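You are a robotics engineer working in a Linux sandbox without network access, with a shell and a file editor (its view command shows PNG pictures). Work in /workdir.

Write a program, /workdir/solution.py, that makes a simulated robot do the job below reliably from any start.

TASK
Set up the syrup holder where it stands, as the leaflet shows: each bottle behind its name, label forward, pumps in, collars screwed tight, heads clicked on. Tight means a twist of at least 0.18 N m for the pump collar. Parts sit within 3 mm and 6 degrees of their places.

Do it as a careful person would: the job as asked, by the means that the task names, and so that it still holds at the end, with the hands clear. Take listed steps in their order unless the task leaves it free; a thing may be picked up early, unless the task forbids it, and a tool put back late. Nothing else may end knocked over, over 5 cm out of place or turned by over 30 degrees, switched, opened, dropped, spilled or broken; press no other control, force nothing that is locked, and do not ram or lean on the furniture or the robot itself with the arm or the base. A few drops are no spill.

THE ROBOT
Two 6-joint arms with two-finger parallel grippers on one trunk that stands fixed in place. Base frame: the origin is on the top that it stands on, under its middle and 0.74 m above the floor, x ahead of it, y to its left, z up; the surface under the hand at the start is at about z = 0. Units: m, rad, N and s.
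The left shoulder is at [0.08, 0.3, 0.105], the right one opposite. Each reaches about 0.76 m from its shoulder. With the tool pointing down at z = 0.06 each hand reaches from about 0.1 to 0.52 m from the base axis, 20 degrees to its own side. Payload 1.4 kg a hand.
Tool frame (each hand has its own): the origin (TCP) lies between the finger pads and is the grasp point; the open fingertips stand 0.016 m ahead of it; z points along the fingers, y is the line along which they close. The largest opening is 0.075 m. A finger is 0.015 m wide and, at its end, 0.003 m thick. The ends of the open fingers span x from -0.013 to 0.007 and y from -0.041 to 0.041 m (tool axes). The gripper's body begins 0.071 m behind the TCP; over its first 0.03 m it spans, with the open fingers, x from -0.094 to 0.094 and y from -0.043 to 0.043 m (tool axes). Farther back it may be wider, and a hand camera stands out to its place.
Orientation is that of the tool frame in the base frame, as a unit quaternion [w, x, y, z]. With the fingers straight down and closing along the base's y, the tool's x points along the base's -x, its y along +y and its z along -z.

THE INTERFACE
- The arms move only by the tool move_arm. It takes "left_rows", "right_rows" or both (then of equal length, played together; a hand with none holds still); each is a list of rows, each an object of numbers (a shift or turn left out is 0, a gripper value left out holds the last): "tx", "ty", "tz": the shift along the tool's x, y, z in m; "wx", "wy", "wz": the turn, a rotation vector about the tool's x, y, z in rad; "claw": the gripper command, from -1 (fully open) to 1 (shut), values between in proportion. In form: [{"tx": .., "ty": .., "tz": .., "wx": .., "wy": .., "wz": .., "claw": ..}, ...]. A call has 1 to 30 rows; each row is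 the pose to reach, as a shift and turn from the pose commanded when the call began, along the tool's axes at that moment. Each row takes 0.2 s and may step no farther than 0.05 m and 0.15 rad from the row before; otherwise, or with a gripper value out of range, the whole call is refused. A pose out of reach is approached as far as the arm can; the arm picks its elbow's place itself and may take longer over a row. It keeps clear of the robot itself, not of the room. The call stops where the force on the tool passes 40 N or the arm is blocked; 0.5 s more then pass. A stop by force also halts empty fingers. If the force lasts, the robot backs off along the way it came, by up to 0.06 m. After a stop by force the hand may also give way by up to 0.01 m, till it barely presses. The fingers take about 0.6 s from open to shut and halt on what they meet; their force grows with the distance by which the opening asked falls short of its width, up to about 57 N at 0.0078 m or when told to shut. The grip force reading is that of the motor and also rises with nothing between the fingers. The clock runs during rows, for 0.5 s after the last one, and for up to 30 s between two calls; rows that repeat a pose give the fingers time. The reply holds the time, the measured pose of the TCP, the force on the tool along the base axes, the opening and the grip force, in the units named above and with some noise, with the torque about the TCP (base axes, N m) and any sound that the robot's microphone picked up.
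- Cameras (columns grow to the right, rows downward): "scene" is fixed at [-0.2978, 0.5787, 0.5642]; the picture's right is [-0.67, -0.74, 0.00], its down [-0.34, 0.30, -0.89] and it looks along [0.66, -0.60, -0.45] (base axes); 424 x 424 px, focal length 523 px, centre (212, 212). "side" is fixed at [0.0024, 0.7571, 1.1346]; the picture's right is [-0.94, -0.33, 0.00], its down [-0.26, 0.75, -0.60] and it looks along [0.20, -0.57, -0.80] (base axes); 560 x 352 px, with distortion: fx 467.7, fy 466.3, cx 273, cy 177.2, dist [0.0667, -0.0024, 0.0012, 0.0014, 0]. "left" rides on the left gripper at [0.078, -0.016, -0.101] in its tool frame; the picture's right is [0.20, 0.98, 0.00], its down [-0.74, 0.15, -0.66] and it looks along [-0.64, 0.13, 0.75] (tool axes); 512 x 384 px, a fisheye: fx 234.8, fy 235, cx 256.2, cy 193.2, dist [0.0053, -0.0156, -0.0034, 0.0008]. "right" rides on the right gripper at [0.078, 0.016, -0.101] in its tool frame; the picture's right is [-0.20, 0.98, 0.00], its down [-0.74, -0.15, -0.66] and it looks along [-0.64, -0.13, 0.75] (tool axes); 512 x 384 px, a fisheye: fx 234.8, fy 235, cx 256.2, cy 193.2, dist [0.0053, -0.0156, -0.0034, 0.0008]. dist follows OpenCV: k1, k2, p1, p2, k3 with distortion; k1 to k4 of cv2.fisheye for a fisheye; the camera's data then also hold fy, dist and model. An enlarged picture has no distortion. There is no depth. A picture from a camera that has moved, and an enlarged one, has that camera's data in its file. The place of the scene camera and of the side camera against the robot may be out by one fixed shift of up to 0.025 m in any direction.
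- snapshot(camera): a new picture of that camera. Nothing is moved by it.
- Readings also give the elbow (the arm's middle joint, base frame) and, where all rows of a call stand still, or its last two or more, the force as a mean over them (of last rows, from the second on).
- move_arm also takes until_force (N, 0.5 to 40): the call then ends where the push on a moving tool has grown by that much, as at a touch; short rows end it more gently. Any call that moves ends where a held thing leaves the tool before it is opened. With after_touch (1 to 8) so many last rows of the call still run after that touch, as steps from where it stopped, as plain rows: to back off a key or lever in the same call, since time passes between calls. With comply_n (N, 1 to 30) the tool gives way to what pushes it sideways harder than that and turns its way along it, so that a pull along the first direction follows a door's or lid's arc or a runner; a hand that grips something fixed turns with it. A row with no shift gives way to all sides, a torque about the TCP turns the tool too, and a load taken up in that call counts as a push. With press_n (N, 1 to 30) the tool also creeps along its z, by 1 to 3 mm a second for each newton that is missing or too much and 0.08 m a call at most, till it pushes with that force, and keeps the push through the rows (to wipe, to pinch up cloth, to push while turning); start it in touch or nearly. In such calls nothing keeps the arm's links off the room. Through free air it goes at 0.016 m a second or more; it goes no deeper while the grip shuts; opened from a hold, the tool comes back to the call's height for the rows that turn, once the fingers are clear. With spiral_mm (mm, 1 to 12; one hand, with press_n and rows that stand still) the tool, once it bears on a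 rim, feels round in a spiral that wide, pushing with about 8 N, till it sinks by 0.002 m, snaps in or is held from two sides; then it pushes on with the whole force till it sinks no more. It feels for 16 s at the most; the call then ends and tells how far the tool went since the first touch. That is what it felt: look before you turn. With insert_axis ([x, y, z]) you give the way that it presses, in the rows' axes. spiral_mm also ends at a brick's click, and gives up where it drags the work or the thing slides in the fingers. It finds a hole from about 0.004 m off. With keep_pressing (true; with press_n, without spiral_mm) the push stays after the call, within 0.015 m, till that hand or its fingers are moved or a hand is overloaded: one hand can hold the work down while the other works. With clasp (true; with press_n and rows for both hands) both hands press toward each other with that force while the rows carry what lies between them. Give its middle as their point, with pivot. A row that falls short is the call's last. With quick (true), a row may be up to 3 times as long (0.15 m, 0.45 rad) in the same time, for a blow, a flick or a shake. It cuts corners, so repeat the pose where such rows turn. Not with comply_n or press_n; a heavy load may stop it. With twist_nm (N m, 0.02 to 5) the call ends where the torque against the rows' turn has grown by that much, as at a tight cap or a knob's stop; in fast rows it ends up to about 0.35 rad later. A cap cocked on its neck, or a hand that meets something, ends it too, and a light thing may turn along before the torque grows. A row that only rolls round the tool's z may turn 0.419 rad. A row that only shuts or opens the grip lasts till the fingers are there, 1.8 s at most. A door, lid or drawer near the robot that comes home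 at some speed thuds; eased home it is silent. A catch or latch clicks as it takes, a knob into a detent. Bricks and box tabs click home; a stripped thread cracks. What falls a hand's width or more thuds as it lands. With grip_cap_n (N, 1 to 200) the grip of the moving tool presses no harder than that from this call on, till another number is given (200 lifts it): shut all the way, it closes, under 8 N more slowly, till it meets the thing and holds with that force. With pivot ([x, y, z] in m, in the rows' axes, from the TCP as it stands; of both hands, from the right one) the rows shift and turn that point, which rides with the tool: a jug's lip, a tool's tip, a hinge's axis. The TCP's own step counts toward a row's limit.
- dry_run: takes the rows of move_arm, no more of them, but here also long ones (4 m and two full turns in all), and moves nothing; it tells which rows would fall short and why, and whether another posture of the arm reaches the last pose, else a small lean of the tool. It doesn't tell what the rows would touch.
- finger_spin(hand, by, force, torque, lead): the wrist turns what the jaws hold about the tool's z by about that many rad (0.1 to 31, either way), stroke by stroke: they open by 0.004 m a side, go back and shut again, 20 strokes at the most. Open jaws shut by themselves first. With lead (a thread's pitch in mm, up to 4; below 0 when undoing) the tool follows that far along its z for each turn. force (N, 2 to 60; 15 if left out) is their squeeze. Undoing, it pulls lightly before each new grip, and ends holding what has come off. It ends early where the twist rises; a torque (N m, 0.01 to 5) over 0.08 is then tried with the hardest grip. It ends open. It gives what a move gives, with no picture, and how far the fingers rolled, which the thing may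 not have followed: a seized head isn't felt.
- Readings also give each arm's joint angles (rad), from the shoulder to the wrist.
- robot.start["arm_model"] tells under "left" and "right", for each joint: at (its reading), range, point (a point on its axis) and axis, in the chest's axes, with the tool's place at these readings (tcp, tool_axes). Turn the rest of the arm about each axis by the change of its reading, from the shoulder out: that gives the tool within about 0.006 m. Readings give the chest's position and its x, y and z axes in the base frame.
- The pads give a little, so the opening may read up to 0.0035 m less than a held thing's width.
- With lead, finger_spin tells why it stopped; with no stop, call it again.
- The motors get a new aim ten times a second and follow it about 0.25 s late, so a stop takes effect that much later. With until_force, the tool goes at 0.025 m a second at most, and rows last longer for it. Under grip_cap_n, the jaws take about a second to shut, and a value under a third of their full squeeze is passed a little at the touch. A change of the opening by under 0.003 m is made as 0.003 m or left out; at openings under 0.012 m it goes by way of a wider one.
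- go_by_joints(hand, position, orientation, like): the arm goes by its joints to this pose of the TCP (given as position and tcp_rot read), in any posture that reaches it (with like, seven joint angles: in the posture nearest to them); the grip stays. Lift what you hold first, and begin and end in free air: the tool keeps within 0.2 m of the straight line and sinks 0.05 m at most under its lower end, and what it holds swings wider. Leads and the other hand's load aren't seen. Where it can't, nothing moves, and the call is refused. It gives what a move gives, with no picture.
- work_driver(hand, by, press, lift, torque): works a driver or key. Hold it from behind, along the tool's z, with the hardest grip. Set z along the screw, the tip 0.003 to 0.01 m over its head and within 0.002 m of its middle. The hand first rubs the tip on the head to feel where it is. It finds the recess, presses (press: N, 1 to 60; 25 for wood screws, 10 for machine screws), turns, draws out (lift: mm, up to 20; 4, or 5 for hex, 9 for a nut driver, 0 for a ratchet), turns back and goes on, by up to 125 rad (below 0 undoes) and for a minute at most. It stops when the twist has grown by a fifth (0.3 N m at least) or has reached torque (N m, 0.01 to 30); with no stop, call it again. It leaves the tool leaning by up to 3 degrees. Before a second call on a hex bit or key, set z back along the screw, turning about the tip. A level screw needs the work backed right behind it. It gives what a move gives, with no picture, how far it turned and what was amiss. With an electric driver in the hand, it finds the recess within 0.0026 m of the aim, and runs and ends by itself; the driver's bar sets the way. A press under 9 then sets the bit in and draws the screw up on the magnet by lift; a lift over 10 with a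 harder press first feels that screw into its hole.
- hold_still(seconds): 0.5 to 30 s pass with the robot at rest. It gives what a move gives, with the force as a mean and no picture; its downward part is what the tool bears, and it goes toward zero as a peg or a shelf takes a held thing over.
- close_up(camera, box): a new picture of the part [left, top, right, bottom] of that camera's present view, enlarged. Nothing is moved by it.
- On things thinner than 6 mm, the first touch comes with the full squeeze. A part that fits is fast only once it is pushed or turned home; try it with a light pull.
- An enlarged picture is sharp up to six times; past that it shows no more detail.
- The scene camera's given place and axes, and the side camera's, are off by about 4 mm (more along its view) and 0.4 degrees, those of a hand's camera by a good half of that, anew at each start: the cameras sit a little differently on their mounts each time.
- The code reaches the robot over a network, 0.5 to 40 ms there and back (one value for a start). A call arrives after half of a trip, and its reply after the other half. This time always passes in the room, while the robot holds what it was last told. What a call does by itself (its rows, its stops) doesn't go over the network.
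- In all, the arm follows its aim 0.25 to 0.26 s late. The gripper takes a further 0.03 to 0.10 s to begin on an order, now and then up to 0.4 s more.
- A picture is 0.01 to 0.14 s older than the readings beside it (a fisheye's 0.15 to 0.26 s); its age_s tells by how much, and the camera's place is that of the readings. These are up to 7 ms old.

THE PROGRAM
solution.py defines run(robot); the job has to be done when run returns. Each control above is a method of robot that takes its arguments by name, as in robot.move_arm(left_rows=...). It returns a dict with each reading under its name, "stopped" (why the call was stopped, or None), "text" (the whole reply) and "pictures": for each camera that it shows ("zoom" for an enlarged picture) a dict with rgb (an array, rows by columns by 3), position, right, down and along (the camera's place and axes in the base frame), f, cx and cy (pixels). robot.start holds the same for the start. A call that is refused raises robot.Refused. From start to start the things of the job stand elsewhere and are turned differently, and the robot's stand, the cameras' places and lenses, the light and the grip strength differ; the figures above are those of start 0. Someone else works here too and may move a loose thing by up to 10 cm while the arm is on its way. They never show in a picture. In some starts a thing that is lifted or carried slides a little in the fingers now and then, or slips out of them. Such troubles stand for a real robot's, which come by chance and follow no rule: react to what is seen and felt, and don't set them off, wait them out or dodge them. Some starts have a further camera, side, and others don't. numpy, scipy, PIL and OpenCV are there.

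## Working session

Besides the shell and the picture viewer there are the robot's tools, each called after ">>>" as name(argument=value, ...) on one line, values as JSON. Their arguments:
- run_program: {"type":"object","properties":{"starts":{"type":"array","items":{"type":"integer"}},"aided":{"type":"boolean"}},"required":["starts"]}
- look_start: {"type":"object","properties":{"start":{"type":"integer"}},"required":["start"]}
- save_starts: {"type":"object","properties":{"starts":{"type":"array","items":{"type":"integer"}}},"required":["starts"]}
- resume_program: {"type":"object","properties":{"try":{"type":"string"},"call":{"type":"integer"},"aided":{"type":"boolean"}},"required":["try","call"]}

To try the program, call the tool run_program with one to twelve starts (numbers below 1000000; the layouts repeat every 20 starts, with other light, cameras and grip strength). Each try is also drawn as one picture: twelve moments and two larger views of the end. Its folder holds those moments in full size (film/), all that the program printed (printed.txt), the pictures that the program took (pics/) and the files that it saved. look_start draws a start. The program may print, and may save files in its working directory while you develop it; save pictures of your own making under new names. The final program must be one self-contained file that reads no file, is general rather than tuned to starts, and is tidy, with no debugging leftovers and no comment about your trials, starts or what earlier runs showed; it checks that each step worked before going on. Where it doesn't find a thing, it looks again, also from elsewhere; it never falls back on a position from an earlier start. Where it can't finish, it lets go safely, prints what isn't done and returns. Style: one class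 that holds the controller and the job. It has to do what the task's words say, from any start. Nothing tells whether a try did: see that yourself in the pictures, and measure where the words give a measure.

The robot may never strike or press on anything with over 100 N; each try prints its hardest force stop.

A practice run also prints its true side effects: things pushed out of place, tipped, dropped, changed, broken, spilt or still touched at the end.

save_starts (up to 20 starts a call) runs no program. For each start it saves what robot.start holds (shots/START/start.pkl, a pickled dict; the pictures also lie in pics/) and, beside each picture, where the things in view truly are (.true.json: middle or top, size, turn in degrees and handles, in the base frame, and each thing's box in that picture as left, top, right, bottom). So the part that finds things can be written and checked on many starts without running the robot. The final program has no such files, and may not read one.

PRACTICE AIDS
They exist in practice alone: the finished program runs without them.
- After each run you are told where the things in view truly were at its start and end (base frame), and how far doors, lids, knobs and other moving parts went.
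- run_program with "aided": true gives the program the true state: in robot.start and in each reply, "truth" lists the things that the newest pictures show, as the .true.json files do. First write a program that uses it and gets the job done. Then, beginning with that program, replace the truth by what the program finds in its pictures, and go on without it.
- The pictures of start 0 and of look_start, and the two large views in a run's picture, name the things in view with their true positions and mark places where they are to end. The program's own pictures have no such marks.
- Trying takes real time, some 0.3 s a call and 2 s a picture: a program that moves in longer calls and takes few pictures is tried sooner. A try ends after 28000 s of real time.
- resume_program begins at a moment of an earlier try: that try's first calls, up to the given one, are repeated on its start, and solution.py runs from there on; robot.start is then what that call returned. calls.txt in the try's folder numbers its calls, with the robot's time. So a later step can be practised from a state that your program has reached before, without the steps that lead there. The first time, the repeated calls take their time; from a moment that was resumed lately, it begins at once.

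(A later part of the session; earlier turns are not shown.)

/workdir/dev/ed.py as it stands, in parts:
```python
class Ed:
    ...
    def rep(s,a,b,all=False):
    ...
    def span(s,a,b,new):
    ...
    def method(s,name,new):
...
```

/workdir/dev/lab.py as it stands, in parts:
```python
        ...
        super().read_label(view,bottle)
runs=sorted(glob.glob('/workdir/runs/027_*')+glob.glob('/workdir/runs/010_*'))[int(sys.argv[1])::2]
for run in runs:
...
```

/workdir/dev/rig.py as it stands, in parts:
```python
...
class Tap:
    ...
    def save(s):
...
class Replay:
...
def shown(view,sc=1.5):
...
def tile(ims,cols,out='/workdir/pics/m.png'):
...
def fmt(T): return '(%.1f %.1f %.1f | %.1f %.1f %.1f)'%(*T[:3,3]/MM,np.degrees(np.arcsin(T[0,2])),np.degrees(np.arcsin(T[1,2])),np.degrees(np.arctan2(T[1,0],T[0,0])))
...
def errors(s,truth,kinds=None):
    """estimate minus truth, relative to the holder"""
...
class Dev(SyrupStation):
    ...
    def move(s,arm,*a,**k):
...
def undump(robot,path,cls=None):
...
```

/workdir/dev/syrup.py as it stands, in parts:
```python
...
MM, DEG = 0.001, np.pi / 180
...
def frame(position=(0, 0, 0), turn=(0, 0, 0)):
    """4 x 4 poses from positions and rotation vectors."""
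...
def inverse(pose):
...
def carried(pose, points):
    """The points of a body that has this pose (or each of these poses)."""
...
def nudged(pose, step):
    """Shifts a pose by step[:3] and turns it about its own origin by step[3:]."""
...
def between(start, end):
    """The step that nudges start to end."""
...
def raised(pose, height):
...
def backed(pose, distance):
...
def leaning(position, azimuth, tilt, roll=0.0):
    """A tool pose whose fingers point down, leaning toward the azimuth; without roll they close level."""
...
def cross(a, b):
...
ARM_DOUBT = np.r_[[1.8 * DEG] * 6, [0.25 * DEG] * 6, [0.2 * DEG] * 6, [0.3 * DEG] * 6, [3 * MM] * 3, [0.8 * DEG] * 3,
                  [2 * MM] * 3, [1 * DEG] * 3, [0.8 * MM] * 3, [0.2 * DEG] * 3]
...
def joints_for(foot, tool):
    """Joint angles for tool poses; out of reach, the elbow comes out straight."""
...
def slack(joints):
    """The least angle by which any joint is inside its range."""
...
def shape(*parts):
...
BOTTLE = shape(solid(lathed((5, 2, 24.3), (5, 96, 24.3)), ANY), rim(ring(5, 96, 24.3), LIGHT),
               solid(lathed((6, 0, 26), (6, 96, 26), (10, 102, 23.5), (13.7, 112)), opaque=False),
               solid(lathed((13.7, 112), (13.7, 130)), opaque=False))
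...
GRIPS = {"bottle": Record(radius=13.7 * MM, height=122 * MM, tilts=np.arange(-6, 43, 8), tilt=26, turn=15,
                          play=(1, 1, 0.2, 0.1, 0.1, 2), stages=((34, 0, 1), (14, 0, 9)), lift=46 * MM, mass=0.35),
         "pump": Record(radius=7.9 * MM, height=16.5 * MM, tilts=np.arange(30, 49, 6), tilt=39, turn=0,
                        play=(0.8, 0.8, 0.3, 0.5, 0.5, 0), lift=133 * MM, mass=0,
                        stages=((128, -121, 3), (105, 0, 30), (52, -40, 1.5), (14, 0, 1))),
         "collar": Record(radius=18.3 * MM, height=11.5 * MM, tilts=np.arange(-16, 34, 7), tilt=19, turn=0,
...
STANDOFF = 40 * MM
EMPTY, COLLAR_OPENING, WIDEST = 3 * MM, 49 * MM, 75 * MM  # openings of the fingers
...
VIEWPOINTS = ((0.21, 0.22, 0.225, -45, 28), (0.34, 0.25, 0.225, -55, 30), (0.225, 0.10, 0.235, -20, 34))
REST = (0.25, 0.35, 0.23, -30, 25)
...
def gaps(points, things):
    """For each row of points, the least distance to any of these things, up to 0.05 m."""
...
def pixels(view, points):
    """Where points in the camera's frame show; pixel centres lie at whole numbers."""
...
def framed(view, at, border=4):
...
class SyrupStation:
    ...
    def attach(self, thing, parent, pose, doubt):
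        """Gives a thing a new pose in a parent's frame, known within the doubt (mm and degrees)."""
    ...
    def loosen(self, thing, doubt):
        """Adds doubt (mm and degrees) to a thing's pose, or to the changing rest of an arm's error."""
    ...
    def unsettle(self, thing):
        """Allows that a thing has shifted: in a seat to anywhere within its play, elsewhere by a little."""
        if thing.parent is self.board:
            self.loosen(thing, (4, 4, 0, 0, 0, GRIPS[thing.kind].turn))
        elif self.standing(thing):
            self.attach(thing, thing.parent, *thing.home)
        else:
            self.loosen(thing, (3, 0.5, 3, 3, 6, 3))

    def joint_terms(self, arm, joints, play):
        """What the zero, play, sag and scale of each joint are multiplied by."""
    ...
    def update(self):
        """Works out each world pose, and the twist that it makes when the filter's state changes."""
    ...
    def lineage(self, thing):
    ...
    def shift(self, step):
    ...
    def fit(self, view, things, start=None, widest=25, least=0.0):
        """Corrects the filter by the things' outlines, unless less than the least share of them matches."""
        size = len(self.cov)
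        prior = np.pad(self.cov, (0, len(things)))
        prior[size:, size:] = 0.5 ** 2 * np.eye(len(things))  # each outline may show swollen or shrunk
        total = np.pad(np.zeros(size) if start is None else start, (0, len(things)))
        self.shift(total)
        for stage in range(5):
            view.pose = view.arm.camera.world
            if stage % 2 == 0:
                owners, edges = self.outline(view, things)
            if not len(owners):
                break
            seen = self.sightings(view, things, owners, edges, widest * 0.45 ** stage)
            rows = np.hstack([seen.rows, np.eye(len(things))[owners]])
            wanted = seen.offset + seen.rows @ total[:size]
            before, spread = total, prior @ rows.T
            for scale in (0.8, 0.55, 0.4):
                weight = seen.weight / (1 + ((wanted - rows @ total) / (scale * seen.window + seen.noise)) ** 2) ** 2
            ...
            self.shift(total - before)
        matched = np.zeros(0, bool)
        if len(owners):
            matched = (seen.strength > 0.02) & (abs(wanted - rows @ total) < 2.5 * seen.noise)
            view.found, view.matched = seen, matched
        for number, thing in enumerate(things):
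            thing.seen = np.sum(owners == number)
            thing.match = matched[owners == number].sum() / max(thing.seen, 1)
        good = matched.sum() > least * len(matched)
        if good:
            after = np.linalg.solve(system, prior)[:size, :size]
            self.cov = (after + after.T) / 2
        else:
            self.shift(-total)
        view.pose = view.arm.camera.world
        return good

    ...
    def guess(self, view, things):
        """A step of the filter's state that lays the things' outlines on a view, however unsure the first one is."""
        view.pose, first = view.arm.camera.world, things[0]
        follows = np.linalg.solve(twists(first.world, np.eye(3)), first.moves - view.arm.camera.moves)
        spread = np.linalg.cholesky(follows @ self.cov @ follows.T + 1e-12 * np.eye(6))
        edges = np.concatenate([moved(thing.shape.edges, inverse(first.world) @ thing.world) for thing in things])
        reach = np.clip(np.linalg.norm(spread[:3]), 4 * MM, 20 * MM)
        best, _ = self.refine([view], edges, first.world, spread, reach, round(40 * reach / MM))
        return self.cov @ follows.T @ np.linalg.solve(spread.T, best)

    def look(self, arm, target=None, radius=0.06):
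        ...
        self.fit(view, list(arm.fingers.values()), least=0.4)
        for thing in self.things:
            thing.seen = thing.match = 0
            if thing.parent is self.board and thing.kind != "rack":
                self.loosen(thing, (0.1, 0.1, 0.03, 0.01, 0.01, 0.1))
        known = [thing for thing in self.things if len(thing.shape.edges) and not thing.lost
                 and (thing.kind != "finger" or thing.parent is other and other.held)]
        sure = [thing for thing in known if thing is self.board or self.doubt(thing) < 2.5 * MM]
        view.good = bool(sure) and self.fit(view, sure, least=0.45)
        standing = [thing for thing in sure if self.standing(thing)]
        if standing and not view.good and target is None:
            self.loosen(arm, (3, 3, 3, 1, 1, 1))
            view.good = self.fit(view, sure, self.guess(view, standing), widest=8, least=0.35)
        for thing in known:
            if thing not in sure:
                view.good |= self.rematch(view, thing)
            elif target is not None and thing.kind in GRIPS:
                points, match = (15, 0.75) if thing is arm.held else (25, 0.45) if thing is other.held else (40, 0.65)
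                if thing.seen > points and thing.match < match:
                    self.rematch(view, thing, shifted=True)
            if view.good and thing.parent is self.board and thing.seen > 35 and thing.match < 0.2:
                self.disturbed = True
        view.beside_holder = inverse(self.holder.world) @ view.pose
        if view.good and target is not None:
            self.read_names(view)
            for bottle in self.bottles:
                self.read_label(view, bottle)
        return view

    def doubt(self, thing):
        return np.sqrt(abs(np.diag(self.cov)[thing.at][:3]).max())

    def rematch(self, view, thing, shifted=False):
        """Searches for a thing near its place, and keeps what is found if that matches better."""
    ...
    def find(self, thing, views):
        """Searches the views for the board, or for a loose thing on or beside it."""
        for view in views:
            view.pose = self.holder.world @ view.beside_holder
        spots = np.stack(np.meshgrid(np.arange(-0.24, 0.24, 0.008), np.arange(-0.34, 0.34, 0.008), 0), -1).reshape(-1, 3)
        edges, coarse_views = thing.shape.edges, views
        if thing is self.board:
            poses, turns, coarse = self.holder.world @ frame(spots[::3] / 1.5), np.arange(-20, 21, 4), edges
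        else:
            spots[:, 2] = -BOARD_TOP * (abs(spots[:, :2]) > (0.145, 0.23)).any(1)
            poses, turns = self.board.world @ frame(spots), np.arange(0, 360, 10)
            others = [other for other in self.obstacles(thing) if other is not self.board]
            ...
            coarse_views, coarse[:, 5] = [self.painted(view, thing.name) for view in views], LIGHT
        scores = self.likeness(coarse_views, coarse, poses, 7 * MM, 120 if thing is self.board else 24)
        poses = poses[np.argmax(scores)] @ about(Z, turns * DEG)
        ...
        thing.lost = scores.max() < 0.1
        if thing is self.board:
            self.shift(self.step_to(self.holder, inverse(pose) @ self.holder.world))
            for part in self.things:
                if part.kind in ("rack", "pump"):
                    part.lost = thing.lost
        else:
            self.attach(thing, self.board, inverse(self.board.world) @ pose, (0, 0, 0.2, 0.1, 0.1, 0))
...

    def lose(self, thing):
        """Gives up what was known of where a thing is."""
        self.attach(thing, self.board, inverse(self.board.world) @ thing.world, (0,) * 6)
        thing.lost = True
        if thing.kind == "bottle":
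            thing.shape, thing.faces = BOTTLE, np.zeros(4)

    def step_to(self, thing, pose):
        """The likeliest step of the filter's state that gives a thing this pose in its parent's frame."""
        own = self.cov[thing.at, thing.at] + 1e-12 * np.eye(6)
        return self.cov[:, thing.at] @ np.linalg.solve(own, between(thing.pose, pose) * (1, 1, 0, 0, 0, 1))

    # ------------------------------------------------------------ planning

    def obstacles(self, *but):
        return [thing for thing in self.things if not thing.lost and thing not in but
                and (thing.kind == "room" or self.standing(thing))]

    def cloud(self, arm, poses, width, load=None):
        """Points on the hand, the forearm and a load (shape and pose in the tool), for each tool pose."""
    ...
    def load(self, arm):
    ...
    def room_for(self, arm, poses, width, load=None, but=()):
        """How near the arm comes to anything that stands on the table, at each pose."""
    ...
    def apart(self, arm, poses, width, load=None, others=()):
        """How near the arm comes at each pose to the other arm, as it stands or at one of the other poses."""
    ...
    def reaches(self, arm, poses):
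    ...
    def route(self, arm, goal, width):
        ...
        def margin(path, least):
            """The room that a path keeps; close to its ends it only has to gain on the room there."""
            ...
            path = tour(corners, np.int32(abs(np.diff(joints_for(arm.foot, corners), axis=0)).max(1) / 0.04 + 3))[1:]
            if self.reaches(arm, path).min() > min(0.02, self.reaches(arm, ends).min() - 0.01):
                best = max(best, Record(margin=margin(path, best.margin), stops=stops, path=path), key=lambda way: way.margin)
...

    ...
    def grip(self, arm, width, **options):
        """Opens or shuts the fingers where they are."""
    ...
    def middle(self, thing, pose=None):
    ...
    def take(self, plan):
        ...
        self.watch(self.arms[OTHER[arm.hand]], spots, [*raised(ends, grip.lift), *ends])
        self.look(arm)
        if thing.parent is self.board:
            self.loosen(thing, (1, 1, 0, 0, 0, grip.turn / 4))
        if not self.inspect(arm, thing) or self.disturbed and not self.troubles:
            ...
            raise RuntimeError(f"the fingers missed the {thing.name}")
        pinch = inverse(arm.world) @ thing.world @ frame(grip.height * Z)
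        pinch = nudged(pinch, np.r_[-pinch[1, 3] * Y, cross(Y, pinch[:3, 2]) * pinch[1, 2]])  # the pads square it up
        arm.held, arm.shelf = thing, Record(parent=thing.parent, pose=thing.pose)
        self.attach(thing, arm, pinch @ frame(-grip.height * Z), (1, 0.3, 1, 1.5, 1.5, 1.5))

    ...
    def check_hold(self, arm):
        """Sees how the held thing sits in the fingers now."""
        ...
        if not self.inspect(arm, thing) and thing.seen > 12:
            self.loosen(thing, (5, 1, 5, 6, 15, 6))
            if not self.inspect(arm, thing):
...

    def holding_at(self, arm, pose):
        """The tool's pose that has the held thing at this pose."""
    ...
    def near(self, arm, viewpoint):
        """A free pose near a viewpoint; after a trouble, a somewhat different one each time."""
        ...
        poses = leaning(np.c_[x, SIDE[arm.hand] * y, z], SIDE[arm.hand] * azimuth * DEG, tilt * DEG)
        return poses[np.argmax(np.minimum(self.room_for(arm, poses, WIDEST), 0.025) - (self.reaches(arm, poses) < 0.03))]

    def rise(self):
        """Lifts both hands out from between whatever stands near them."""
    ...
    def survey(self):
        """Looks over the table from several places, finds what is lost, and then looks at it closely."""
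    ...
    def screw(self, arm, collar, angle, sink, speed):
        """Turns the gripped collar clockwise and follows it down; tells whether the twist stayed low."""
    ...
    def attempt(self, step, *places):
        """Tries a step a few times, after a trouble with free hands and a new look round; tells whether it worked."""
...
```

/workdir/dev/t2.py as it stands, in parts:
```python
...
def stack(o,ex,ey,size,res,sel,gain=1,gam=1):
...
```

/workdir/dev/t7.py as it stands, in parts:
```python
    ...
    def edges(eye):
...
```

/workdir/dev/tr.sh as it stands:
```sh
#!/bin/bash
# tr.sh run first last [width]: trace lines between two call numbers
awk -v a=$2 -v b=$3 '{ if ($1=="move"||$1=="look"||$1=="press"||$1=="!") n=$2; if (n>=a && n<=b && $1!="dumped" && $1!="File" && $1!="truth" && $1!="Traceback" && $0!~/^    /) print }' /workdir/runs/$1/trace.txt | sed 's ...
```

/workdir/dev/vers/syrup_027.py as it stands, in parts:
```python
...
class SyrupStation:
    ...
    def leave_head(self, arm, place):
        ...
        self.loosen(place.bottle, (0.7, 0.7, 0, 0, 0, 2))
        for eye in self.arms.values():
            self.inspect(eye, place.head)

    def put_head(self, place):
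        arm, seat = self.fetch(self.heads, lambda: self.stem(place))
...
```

```bash
cd /workdir/dev; export OMP_NUM_THREADS=1 OPENBLAS_NUM_THREADS=1; cat lab.py | head -30; cat > sv.py <<'E'
"""replay the first survey of a run; sv.py run [calls to show]"""
from rig import *
class S(Dev):
    loud=True; views={}
    def look(s,arm,target=None,radius=.06):
        v=super().look(arm,target,radius); s.views[s.robot.n]=v
        if s.robot.truth and target is None: print('      hol',s.holder.seen,round(s.holder.match,2),fmt(s.holder.world))
        return v
    def find(s,t,views):
        super().find(t,views); print('found',t.name,t.lost,fmt(inverse(s.holder.world)@t.world))
    def go(s,arm,goal,claw=None): s.move(arm,[goal])
    def picture(s,arm,target=None,radius=.05): return super().picture(arm,target,radius)
r=Replay('/workdir/runs/'+sys.argv[1]); s=S(r); s.rise(); s.survey(); print(errors(s,r.truth))
if len(sys.argv)>2: tile([shown(s.views[n],1.0) for n in eval(sys.argv[2])],3)
E
python sv.py 030_start143 "[4,6,8,12,14,16]" | grep -v move | head -50
```

```text
from rig import *
import glob,io,contextlib
class L(Dev):
    data=[]
    def read_label(s,view,bottle):
        if not(bottle.lost or bottle.seen<25 or bottle.match<.4):
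            T=true_things(s.robot.truth); c=[p for n,p in T if n==bottle.name]
            for face in range(4):
                ghost=Record(at=None,shape=LABEL,world=bottle.world@about(Z,face*np.pi/2))
                _,edges=s.outline(view,[ghost])
                if len(edges)>.4*len(LABEL.edges) and c:
                    v=contrast(view,edges,ghost.world[None],2*MM)[0,0]
                    true=abs(rotvec(ghost.world@inverse(c[0]))[2])<.7
                    u,z=np.meshgrid(np.arange(30,-30,-1)*MM,np.arange(100,0,-1)*MM)
                    P=np.stack([0*u-26.4*MM,u,z],-1).reshape(-1,3)
                    at=pixels(view,carried(inverse(view.pose)@ghost.world,P))
                    im=colours(view,at).reshape(100,60,3)
                    eye=carried(inverse(ghost.world),view.pose[None,:3,3])[0]
                    s.data.append(Record(run=s.run,n=s.robot.n,name=bottle.name,v=v,true=true,im=im,share=len(edges)/len(LABEL.edges),graze=-unit(eye-(-.026,0,.06))[0],dist=np.linalg.norm(eye),yaw=rotvec(ghost.world@inverse(c[0]))[2]))
        super().read_label(view,bottle)
runs=sorted(glob.glob('/workdir/runs/027_*')+glob.glob('/workdir/runs/010_*'))[int(sys.argv[1])::2]
for run in runs:
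    r=Replay(run); s=L(r); s.run=run[-3:]
    s.go=lambda arm,goal,claw=None: s.move(arm,[goal])
    try:
        s.rise(); s.survey()
    except Exception as x: print(run,repr(x))
    print(run[-3:],r.n,[(b.name[:3],b.faces.round(2)) for b in s.bottles],errors(s,r.truth,['bottle']),flush=True)
pickle.dump(L.data,open('/tmp/lab%s.pkl'%sys.argv[1],'wb'))
  look 4 l W ok 
      hol 190 0.81 (280.6 0.8 8.0 | 0.0 0.0 1.8)
  look 6 l W ok 
      hol 82 0.93 (275.4 0.4 7.9 | 0.0 0.0 1.0)
  look 8 l W ok 
      hol 188 0.99 (271.4 1.2 7.9 | 0.0 0.0 0.2)
  look 10 l W ok 
      hol 190 0.81 (271.4 0.7 7.9 | 0.0 0.0 0.2)
  look 12 r W ok 
      hol 190 0.85 (291.1 8.4 8.0 | 0.0 0.0 3.7)
  look 14 r W ok 
      hol 82 0.8 (287.4 7.8 8.1 | 0.0 0.0 3.1)
  look 16 r W ok 
      hol 190 0.99 (284.0 2.5 8.2 | 0.0 0.0 2.6)
  look 18 r W ok 
      hol 190 0.89 (279.4 5.5 8.1 | 0.0 0.0 2.4)
found board False (69.4 0.1 0.0 | -0.0 -0.0 -0.1)
found collar False (27.9 186.7 0.0 | -0.0 -0.0 51.2)
found collar False (-41.7 187.1 0.0 | -0.0 -0.0 -2.0)
found collar False (91.5 186.6 0.1 | -0.0 -0.0 -1.2)
found vanilla False (157.5 101.7 0.1 | -0.0 -0.0 -88.1)
found caramel False (173.7 27.3 0.1 | -0.0 -0.0 0.6)
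found mint False (178.2 212.0 0.1 | -0.0 -0.0 -10.8)
found head False (80.8 -173.4 -0.0 | -0.0 -0.0 90.9)
found head False (-45.7 -172.3 -0.1 | -0.0 -0.0 90.6)
found head False (18.1 -173.0 -0.0 | -0.0 -0.0 89.8)
  look 20 l W ok 
      hol 75 0.93 (276.7 2.3 8.2 | 0.1 -0.0 1.1)
  look 21 l Z ok 
  look 22 l Z ok 
  look 24 l W ok 
      hol 166 0.98 (275.2 0.1 7.7 | 0.2 -0.0 0.5)
  look 25 l Z ok 
  look 26 l Z ok 
  look 28 l W ok 
      hol 186 0.82 (275.5 0.5 7.7 | 0.2 -0.0 0.0)
  look 29 l Z ok 
  look 30 l Z ok 
  look 32 r W ok van 27:0.44
      hol 82 0.84 (272.4 0.5 7.8 | 0.2 0.0 -0.1)
  look 33 r Z ok 
  look 34 r Z ok 
  look 36 r W ok car 73:0.38
      hol 190 0.99 (272.5 -0.6 7.9 | 0.2 0.0 -0.7)
  look 37 r Z ok 
  look 38 r Z ok 
  look 40 r W ok 
      hol 190 0.86 (274.5 -1.8 7.9 | 0.2 -0.0 -0.8)
  look 41 r Z ok 
  look 42 r Z ok 
```

View /workdir/pics/m.png

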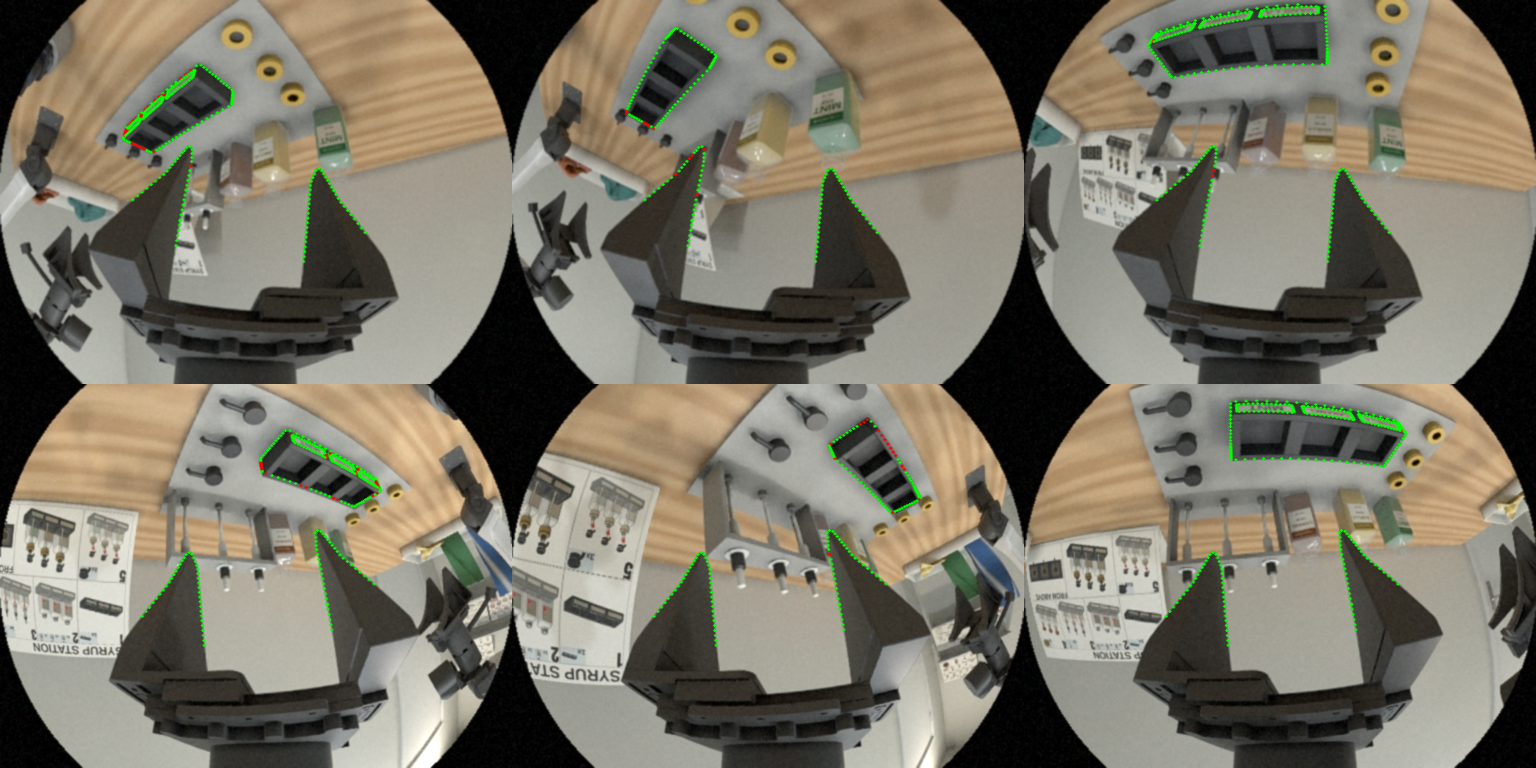

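```bash
cd /workdir/dev; export OMP_NUM_THREADS=1 OPENBLAS_NUM_THREADS=1; sed -i 's/^    def go(s,arm,goal,claw=None): s.move(arm,\[goal\])$/    if len(sys.argv)>3:\n        def go(s,arm,goal,claw=None): s.move(arm,[goal])/' sv.py; python sv.py 030_start143 "[12,14,16,18,20,24]" | grep -v move | head -34
```

```text
  look 4 l W ok 
      hol 190 0.78 (301.1 6.1 8.0 | 0.0 0.0 0.4)
  look 6 l W ok 
      hol 82 0.98 (278.5 0.2 7.9 | 0.0 0.0 -0.7)
  look 8 l W ok 
      hol 187 0.98 (269.8 1.5 8.0 | 0.0 0.0 -1.2)
  look 10 l W ok 
      hol 190 0.83 (271.5 0.4 7.9 | 0.0 0.0 -0.5)
  look 12 r W ok 
      hol 190 0.85 (293.8 7.5 8.0 | 0.0 0.0 3.2)
  look 14 r W ok 
      hol 82 0.78 (289.9 6.0 8.1 | 0.1 0.0 2.5)
  look 16 r W ok 
      hol 190 0.99 (287.1 6.3 8.2 | 0.1 0.0 2.1)
  look 18 r W ok 
      hol 190 0.88 (284.1 6.1 8.2 | 0.1 0.0 1.7)
found board False (69.5 0.4 0.0 | -0.0 -0.0 0.0)
found collar False (29.2 186.9 0.0 | -0.0 -0.0 -159.2)
found collar False (-41.6 187.1 -0.0 | -0.0 -0.0 57.9)
found collar False (92.7 186.4 0.1 | -0.0 -0.0 120.0)
found vanilla False (159.9 102.3 0.1 | -0.0 -0.0 -83.2)
found caramel False (181.1 -1.1 0.1 | -0.0 -0.0 3.9)
found mint False (180.9 213.0 0.1 | -0.0 -0.0 80.8)
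found head False (82.6 -172.7 -0.0 | -0.0 -0.0 87.9)
found head False (-45.3 -171.2 -0.1 | -0.0 -0.0 90.7)
found head False (18.6 -172.4 -0.0 | -0.0 -0.0 89.8)
  look 20 l W ok pum 18:0.28
      hol 74 0.58 (285.1 3.9 8.2 | 0.0 0.1 0.7)
  look 21 l Z ok 
  look 22 l Z ok hol 15:0.20 pum 22:0.23
  look 24 l W ok boa 59:0.41 pum 169:0.22 pum 75:0.25 pum 89:0.30 hea 51:0.00 hea 65:0.03
      hol 157 0.98 (285.2 7.0 8.8 | -0.0 0.1 1.0)
  look 25 l Z BAD pum 125:0.25 pum 72:0.22 pum 91:0.16 hea 49:0.00
  look 26 l Z ok boa 16:0.19
```

View /workdir/pics/m.png

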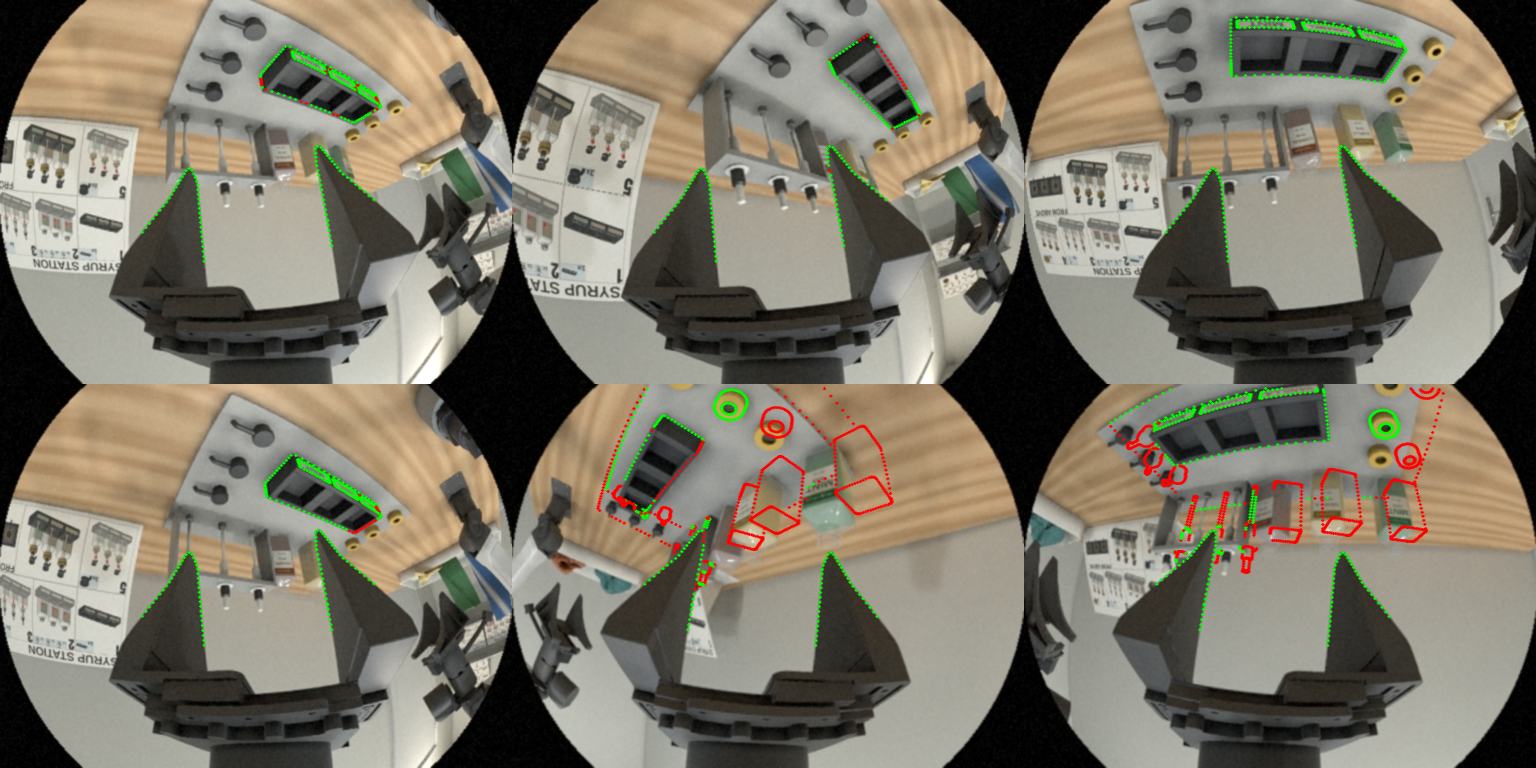

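```bash
cd /workdir/dev; export OMP_NUM_THREADS=1 OPENBLAS_NUM_THREADS=1; cat > q12.py <<'E'
from rig import *
s=undump(Record(n=0),'/workdir/runs/030_start149/r150.pkl'); arm=s.arms['left']
print(arm.joints.round(2),fmt(arm.held.world),s.reaches(arm,raised(arm.world,np.arange(8)*.01)).round(2),(s.room_for(arm,raised(arm.world,np.arange(8)*.01),arm.width,s.load(arm))/MM).round())
sh=arm.shelf; goal=s.holding_at(arm,raised(sh.parent.world@sh.pose,.046)); print(s.reaches(arm,goal[None]),s.room_for(arm,goal[None],arm.width,s.load(arm)),s.apart(arm,np.array([arm.world,goal]),arm.width,s.load(arm)))
E
python q12.py; ./tr.sh 030_start157 742 748 170; ./tr.sh 030_start157 797 803 170; grep -A12 "^Trouble" /workdir/runs/030_start157/trace.txt | grep File | cut -c1-120 | sed 's/.*line//'
```

```text
[-1.18  0.46  0.73  1.76  0.01  0.2 ] (205.8 -51.9 51.3 | -1.1 9.9 -1.1) [ 0.02 -0.04 -0.1  -0.17 -0.27 -0.42 -0.44 -0.45] [ 6. 16. 26. 36. 46. 50. 50. 50.]
[-0.136] [0.0403] [0.098   inf]
 look 742 l Z ok hea 27:0.85
 look 743 l Z ok hea 38:0.84
 look 744 l Z ok hea 38:0.84
 move 745 l by [ 36.3 130.6 6.4] 17° off [-0.9 -0.8 -0.3] [-0.1 0.5 -0.3] F [ 0.0 -2.0 -2.] w 75.0
 ! 746 move_arm None ['right hand out of reach, approached as far as the arm can: row 5 (row 5: joint 4 at its end (1 is at the shoulder); short by 0.01 m and 0.017 rad)'
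 move 746 r by [ 41.6 -131.2 0.2] 15° off [ 1.5 25.1 -2.2] [-0.7 -0.6 2.1] F [-2.0 3.0 -6.] w 75.0
Trouble: the right hand found no free way.
RuntimeError: the right hand found no free way
 RECOVER call 746
 move 747 l by [ -24.7 -132.6 12.4] 24° off [ 0.1 -1.1 -0.1] [-0.3 -0.2 0.3] F [ 1.0 -2.0 3.] w 75.0
 look 748 l W ok hea 25:0.92
 look 797 l Z ok hea 30:0.83
 look 798 l Z ok hea 46:0.85
 look 799 l Z ok hea 46:0.89
 move 800 l by [ 38.3 145.1 17.5] 21° off [ 0.7 -0.5 0.1] [-0.1 0.1 0.2] F [-1.0 -2.0 -3.] w 75.0
 ! 801 move_arm None ['right hand out of reach, approached as far as the arm can: row 4 (row 4: joint 4 at its end (1 is at the shoulder); short by 0.009 m and 0.017 rad)
 move 801 r by [ 40.7 -138.5 -1.4] 16° off [-2.2 52.0 -2.2] [-0.2 -1.2 4.6] F [-2.0 2.0 -5.] w 75.0
Trouble: the right hand found no free way.
RuntimeError: the right hand found no free way
 RECOVER call 801
 move 802 l by [ -44.0 -136.6 -14.6] 25° off [-1.7 -0.2 -0.3] [-0.1 -0.2 -0.0 ] F [1.0 1.0 1.] w 75.0
 look 803 l W ok hea 35:0.86
 1412, in attempt
 1441, in finish
 1072, in go
 1412, in attempt
 1441, in finish
 1072, in go
```

```bash
cd /workdir/dev; export OMP_NUM_THREADS=1 OPENBLAS_NUM_THREADS=1; cat > e1.py <<'E'
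from ed import Ed
e=Ed()
e.rep('''        else:
            self.loosen(thing, (3, 0.5, 3, 3, 6, 3))
''','''        else:
            self.hold(thing.parent, thing, (3, 0.4, 3, 1.5, 6, 1.5))

    def hold(self, arm, thing, doubt):
        """Puts a thing into a hand's frame, squared up by the flat pads."""
        place = frame(GRIPS[thing.kind].height * Z)
        pinch = inverse(arm.world) @ thing.world @ place
        pinch = nudged(pinch, np.r_[-pinch[1, 3] * Y, cross(Y, pinch[:3, 2]) * pinch[1, 2]])
        self.attach(thing, arm, pinch @ inverse(place), doubt)

    def observe(self, thing, pose, doubt):
        """Corrects the filter by a thing's place and turn on its parent, measured within the doubt."""
        rows = thing.at.start + np.array([0, 1, 5])
        gain = self.cov[:, rows] @ np.linalg.inv(self.cov[np.ix_(rows, rows)] + np.diag(doubt) ** 2)
        self.cov -= gain @ self.cov[rows]
        self.shift(gain @ between(thing.pose, pose)[[0, 1, 5]])
''')
e.method('step_to','')
e.rep('''        pinch = inverse(arm.world) @ thing.world @ frame(grip.height * Z)
        pinch = nudged(pinch, np.r_[-pinch[1, 3] * Y, cross(Y, pinch[:3, 2]) * pinch[1, 2]])  # the pads square it up
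''','')
e.rep('''        self.attach(thing, arm, pinch @ frame(-grip.height * Z), (1, 0.3, 1, 1.5, 1.5, 1.5))''','''        self.hold(arm, thing, (1, 0.3, 1, 1.5, 1.5, 1.5))''')
e.rep('''            self.loosen(thing, (5, 1, 5, 6, 15, 6))''','''            self.hold(arm, thing, (5, 0.5, 5, 4, 15, 4))''')
e.rep('''        good = matched.sum() > least * len(matched)
        if good:''','''        view.share = matched.sum() / max(len(matched), 1)
        if view.share > least:''')
e.rep('''        view.pose = view.arm.camera.world
        return good
''','''        view.pose = view.arm.camera.world
        return view.share > least
''')
e.rep('''        reach = np.clip(np.linalg.norm(spread[:3]), 4 * MM, 20 * MM)
''','''        edges = edges[framed(view, pixels(view, carried(inverse(view.pose) @ first.world, edges[:, 0])), -80)]
        reach = np.clip(np.linalg.norm(spread[:3]), 4 * MM, 20 * MM)
''')
e.span('''        view.good = bool(sure) and self.fit(view, sure, least=0.45)''','''            if view.good and thing.parent is self.board and thing.seen > 35''',
'''        view.good = bool(sure) and self.align(view, sure)
        for thing in known:
            if thing not in sure:
                view.good |= self.rematch(view, thing)
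            elif target is not None and thing.kind in GRIPS and thing is not other.held:
                points, match = (15, 0.75) if thing is arm.held else (40, 0.65)
                if thing.seen > points and thing.match < match:
                    self.rematch(view, thing, shifted=True)
''')
e.rep('''        view.beside_holder = inverse(self.holder.world) @ view.pose
''','''        view.anchor = self.holder if self.board.lost else self.board
        view.local = inverse(view.anchor.world) @ view.pose
''')
e.rep('''    def doubt(self, thing):''','''    def align(self, view, things):
        """Fits a view; if that matches poorly, also on the idea that the arm is farther off than was thought."""
        if self.fit(view, things, least=0.62):
            return True
        share, cov, beyond = view.share, self.cov.copy(), [thing for thing in things if thing is not view.arm.held]
        if sum(thing.seen for thing in beyond) > 40:
            self.loosen(view.arm, (3, 3, 3, 1, 1, 1))
            if self.fit(view, things, self.guess(view, beyond), widest=8, least=max(share + 0.08, 0.4)):
                return True
            self.cov = cov
        return self.fit(view, things, least=0.45)

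    def doubt(self, thing):''')
e.rep('''            view.pose = self.holder.world @ view.beside_holder''','''            view.pose = view.anchor.world @ view.local''')
e.rep('''            self.shift(self.step_to(self.holder, inverse(pose) @ self.holder.world))
            for part in self.things:
                if part.kind in ("rack", "pump"):
                    part.lost = thing.lost
''','''            if not thing.lost:
                self.observe(self.holder, inverse(pose) @ self.holder.world, (2 * MM, 2 * MM, 0.7 * DEG))
            for part in self.things:
                if part.kind == "rack" or part.parent is self.rack:
                    part.lost = thing.lost
''')
e.method('lose','''
    def lose(self, thing):
        """Gives up what was known of where a thing is."""
        if thing is self.holder:
            self.loosen(thing, (40, 40, 0, 0, 0, 8))
        elif thing is self.board:
            self.loosen(thing, (40, 40, 0, 0, 0, 8))
            for part in self.things:
                if part.parent is thing and part.kind != "rack":
                    self.lose(part)
                part.lost |= part is thing or self.rack in self.lineage(part)
        else:
            self.attach(thing, self.board, inverse(self.board.world) @ thing.world, (0,) * 6)
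            thing.lost = True
            if thing.kind == "bottle":
                thing.shape, thing.faces = BOTTLE, np.zeros(4)
''')
e.method('survey','''
    def tour(self):
        """Looks over the table from several places, and gives up what does not show there; returns the views."""
        views, matches = [], []
        loose = [thing for thing in self.things if self.board in (thing, thing.parent) and thing.kind != "rack"]
        for arm in self.arms.values():
            for number in (0, 1, 2, 0) if self.board.lost else (1, 2, 0):
                self.go(arm, self.near(arm, VIEWPOINTS[number]), WIDEST)
                views.append(self.look(arm))
                matches.append([thing.match if thing.seen > 12 else -1 for thing in loose])
                bottles = [self.middle(bottle) for bottle in self.bottles if not bottle.lost]
                for spot in (self.holder.world[:3, 3], np.mean(bottles, 0)) if bottles else ():
                    self.look(arm, spot, 0.13)
        for thing, match in zip(loose, np.max(matches, axis=0)):
            if 0 <= match < 0.45:
                self.lose(thing)
        return [view for view in views if view.good]

    def survey(self):
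        """Finds what is lost, the board first, and goes round again until all has been seen in its place."""
        for _ in range(5):
            views = self.tour()
            if not views:
                for arm in self.arms.values():
                    self.cov[arm.at, arm.at] += np.diag(ARM_DOUBT ** 2) / 4
                self.lose(self.board)
                raise RuntimeError("the holder is not to be seen")
            lost = [thing for thing in (*self.collars, *self.bottles, *self.heads) if thing.lost]
            lost = [self.board] if self.board.lost else lost
            for thing in lost:
                self.find(thing, views)
            if all(thing.lost for thing in lost) and self.doubt(self.holder) < 2.5 * MM:
                break
        self.disturbed = False
''')
e.rep('''        self.look(arm)
        self.check_hold(arm)
        return all(''','''        for eye in self.arms.values():
            self.look(eye)
        self.check_hold(arm)
        return all(''')
e.rep("(self.reaches(arm, poses) < 0.03))]","(self.reaches(arm, poses) < 0.07))]")
e.rep("> min(0.02, self.reaches(arm, ends).min() - 0.01):","> min(0.045, self.reaches(arm, ends).min() - 0.01):")
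e.save()
E
python e1.py; python - <<'E'
from rig import *
foot=frame((.08,.3,.105))
for x,y,z,az,t in (*VIEWPOINTS,REST): print(joints_for(foot,leaning((x,y,z),az*DEG,t*DEG)).round(2), slack(joints_for(foot,leaning((x,y,z),az*DEG,t*DEG))))
E
grep -n "def tour" syrup.py
```

```text
[-0.47 -0.61  1.61  1.68  0.15  0.28] 0.10094739723319468
[-0.06 -0.17  1.35  1.62  0.4   0.83] 0.16042455983493142
[-1.1  -0.3   1.44  1.55 -0.39 -0.66] 0.2260466729578965
[ 0.43 -0.4   1.46  1.81  0.35  0.9 ] -0.036051331274523424
861:        def tour(stops, counts):
1260:    def tour(self):
```

```bash
cd /workdir/dev; export OMP_NUM_THREADS=1 OPENBLAS_NUM_THREADS=1; cat > e1.py <<'E'
from ed import Ed
e=Ed()
e.rep('def tour(stops, counts):','def through(stops, counts):')
e.rep('tour(ends, [11])','through(ends, [11])')
e.rep('''            path = tour(corners, np.int32(abs(np.diff(joints_for(arm.foot, corners), axis=0)).max(1) / 0.04 + 3))[1:]
''','''            swings = abs(np.diff(joints_for(arm.foot, corners), axis=0)).max(1)
            path = through(corners, np.int32(swings / 0.04 + 3))[1:]
''')
e.rep('''                best = max(best, Record(margin=margin(path, best.margin), stops=stops, path=path), key=lambda way: way.margin)
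''','''                found = Record(margin=margin(path, best.margin), stops=stops, path=path)
                best = found if found.margin > best.margin else best
''')
e.rep('REST = (0.25, 0.35, 0.23, -30, 25)','REST = (0.27, 0.33, 0.225, -20, 36)')
e.rep("before = self.cov.copy(), thing.pose, thing.seen, thing.match","before = self.cov.copy(), thing.pose, thing.match")
e.rep("self.cov, thing.pose, thing.seen, thing.match = before","self.cov, thing.pose, thing.match = before")
e.rep('''            which, k = np.nonzero(((points[rows] > corners.min(0) - 0.05) & (points[rows] < corners.max(0) + 0.05)).all(2))
''','''            near = (points[rows] > corners.min(0) - 0.05) & (points[rows] < corners.max(0) + 0.05)
            which, k = np.nonzero(near.all(2))
''')
e.rep('''    turned = np.float32(local[:, :3] @ np.dstack([edges[:, (0, 1, 4)], np.tile((1, 0, 0), (len(edges), 1))]).reshape(-1, 4).T)
''','''    vectors = np.dstack([edges[:, (0, 1, 4)], np.tile((1, 0, 0), (len(edges), 1))]).reshape(-1, 4)
    turned = np.float32(local[:, :3] @ vectors.T)
''')
e.rep('''def unit(vectors):''','''def grid(xs, ys):
    return np.array([(x, y, 0) for y in ys for x in xs])


def unit(vectors):''')
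e.rep('''np.stack(np.meshgrid(np.linspace(-0.14, 0.14, 15), np.linspace(-0.22, 0.22, 21), 0), -1).reshape(-1, 3)''','grid(np.linspace(-0.14, 0.14, 15), np.linspace(-0.22, 0.22, 21))')
e.rep('''np.stack(np.meshgrid(np.arange(-0.24, 0.24, 0.008), np.arange(-0.34, 0.34, 0.008), 0), -1).reshape(-1, 3)''','grid(np.arange(-0.24, 0.24, 0.008), np.arange(-0.34, 0.34, 0.008))')
e.rep('''[thing.pose[:3, 3] * (1, 1, 0)] + [(x, y, 0) for x in np.arange(-0.11, 0.12, 0.022)
                                                   for y in np.arange(-0.19, 0.2, 0.027)]''','''[thing.pose[:3, 3] * (1, 1, 0), *grid(np.arange(-0.11, 0.12, 0.022), np.arange(-0.19, 0.2, 0.027))]''')
e.rep('''        tree = cKDTree(self.cloud(other, np.array([other.world, *others]), other.width, self.load(other))[:, ::4].reshape(-1, 3))
''','''        points = self.cloud(other, np.array([other.world, *others]), other.width, self.load(other))
        tree = cKDTree(points[:, ::4].reshape(-1, 3))
''')
e.rep('''        stages = np.array([tools, backed(tools, STANDOFF / 2), backed(tools, STANDOFF), raised(tools, GRIPS[thing.kind].lift)])
''','''        lifted = raised(tools, GRIPS[thing.kind].lift)
        stages = np.array([tools, backed(tools, STANDOFF / 2), backed(tools, STANDOFF), lifted])
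''')
e.rep('''        x, y, z, azimuth, tilt = self.random.uniform((0.12, 0, 0.17, -2.0, 0.3), (0.46, 0.45, 0.28, 0.3, 1.0), (5000, 5)).T
''','''        x, y, z, azimuth, tilt = self.random.uniform((0.12, 0, 0.17, -2, 0.3), (0.46, 0.45, 0.28, 0.3, 1), (5000, 5)).T
''')
e.rep('''        return poses[np.argmax(np.minimum(self.room_for(arm, poses, WIDEST), 0.025) - (self.reaches(arm, poses) < 0.07))]
''','''        room = np.minimum(self.room_for(arm, poses, WIDEST), 0.025)
        return poses[np.argmax(room - (self.reaches(arm, poses) < 0.07))]
''')
e.rep('''        firm = not (self.screw(arm, collar, quick, 4 * MM, 0.12) and self.screw(arm, collar, angle - quick, 1 * MM, 0.04)
                    or self.screw(arm, collar, 10 * DEG, 0, 0.03))
''','''        easy = self.screw(arm, collar, quick, 4 * MM, 0.12) and self.screw(arm, collar, angle - quick, 1 * MM, 0.04)
        firm = not (easy or self.screw(arm, collar, 10 * DEG, 0, 0.03))
''')
e.save()
E
python e1.py; awk 'length>120 {print NR": "length}' syrup.py; python - <<'E'
from rig import *
foot=frame((.08,.3,.105))
for x,y,z,az,t in (REST,): print(slack(joints_for(foot,leaning((x,y,z),az*DEG,t*DEG))))
E
cat > t1.py <<'E'
def run(robot):
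    class T(Full):
        def work(s): s.attempt(s.begin); print(errors(s,s.robot.truth),[b.faces.round(2) for b in s.bottles],s.names.round(2)); s.notes+=(errors(s,s.robot.truth),)
    go(robot,T)
E
python mk.py t1.py
```

```text
0.20658715872169164
```

>>> run_program(starts=[143], aided=true)

```text
start 143: the program ran to its end; ended at 81 s after 54 calls; force stops 0; side effects: none; picture: runs/031_start143/film.png
truly, at the start (base frame, m): vanilla syrup bottle middle [0.42, 0.102, 0.073], turned -90.0 degrees; syrup pump middle [0.425, -0.062, 0.094], turned -90.0 degrees; caramel syrup bottle middle [0.437, 0.007, 0.073], turned -69.0 degrees; syrup pump middle [0.425, -0.127, 0.094], turned -90.0 degrees; mint syrup bottle middle [0.438, 0.21, 0.073], turned -99.0 degrees; syrup pump middle [0.425, -0.192, 0.094], turned -90.0 degrees; pump collar middle [0.223, 0.185, 0.017], turned 90.0 degrees; pump head middle [0.22, -0.186, 0.019], turned 0.0 degrees; pump collar middle [0.291, 0.185, 0.017], turned 90.0 degrees; pump head middle [0.282, -0.186, 0.019], turned 0.0 degrees; pump collar middle [0.353, 0.185, 0.017], turned 90.0 degrees; pump head middle [0.344, -0.186, 0.019], turned 0.0 degrees; syrup leaflet middle [0.566, -0.487, 0.133], turned -95.0 degrees; small drying board middle [0.335, 0.0, 0.067], turned -90.0 degrees; syrup holder middle [0.265, 0.0, 0.025], turned -90.0 degrees; yellow bar cloth middle [0.321, 0.699, 0.023], its own corners [[0.331, 0.802, 0.012], [0.331, 0.694, 0.005], [0.335, 0.575, 0.038], [0.234, 0.734, 0.005]], 33% lying open
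truly, at the end (base frame, m): vanilla syrup bottle middle [0.42, 0.102, 0.073], turned -90.0 degrees; syrup pump middle [0.425, -0.062, 0.094], turned -90.0 degrees; caramel syrup bottle middle [0.437, 0.007, 0.073], turned -69.0 degrees; syrup pump middle [0.425, -0.127, 0.094], turned -90.0 degrees; mint syrup bottle middle [0.438, 0.21, 0.073], turned -99.0 degrees; syrup pump middle [0.425, -0.192, 0.094], turned -90.0 degrees; pump collar middle [0.223, 0.185, 0.017], turned 90.0 degrees; pump head middle [0.22, -0.186, 0.019], turned 0.0 degrees; pump collar middle [0.291, 0.185, 0.017], turned 90.0 degrees; pump head middle [0.282, -0.186, 0.019], turned 0.0 degrees; pump collar middle [0.353, 0.185, 0.017], turned 90.0 degrees; pump head middle [0.344, -0.186, 0.019], turned 0.0 degrees; syrup holder middle [0.265, 0.0, 0.025], turned -90.0 degrees; small drying board middle [0.335, 0.0, 0.067], turned -90.0 degrees
end calls 54 min 2 boa(-0 0 0°) pum(0 -0) pum(1 -1) pum(1 -1) van(0 0 179°) car(1 -1 89°) min(2 1 -1°) col(1 1) col(0 1) col(0 1) hea(0 -0 -1°) hea(0 -0 -1°) hea(0 0 -0°)
```

```bash
cd /workdir/dev; export OMP_NUM_THREADS=1 OPENBLAS_NUM_THREADS=1; cat > t2.py <<'E'
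class Inject(Full):
    """Pretends that a loose thing was moved: its estimate is put somewhere else."""
    def fetch(s,things,seat):
        rng=s.__dict__.setdefault('dice',np.random.default_rng(int(abs(s.robot.start['left_position'][2]*1e4+s.robot.start['right_position'][0]*1e6))))
        when=s.__dict__.setdefault('when',int(rng.choice([0,1,2,6,7,9,10,-1,-1,-1,-1,-1,-1,-1,100])))
        s.count=getattr(s,'count',-1)+1
        if s.count==s.when or (s.when==100 and s.count==0):
            loose=[t for t in things if t.parent is s.board] if s.when<100 else [s.holder]
            t=loose[0]
            for k in range(2000):
                a,d=rng.uniform(0,6.3),rng.uniform(.03 if k<1000 else .01,.1)
                p=nudged(t.pose,(d*np.cos(a),d*np.sin(a),0,0,0,rng.uniform(-.3,.3)))
                pts=carried(p,t.shape.skin)
                if (abs(pts[:,:2])<(.143,.228)).all() and gaps(carried(s.board.world,pts)[None],s.obstacles(t,s.board))[0]>.012: 
                    t.pose=p; s.update(); s.notes+=('%d:INJECT %s %.0f'%(s.robot.n,t.name,d/MM),); print(s.notes[-1]); break
        return super().fetch(things,seat)
def run(robot): go(robot,Inject)
E
python mk.py t2.py; cp syrup.py vers/syrup_032.py 2>/dev/null || cp syrup.py ../vers/syrup_032.py; python - <<'E'
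import pickle,numpy as np,glob
for f in sorted(glob.glob('/workdir/shots/*/start.pkl'))[:20]:
    st=pickle.load(open(f,'rb')); print(np.random.default_rng(int(abs(st['left_position'][2]*1e4+st['right_position'][0]*1e6))).choice([0,1,2,6,7,9,10,-1,-1,-1,-1,-1,-1,-1,100]),end=' ')
E
```

```text
1 -1 6 -1 -1 -1 0 7 -1 -1 -1 -1 -1 0 -1 6 0 7 10 0 
```

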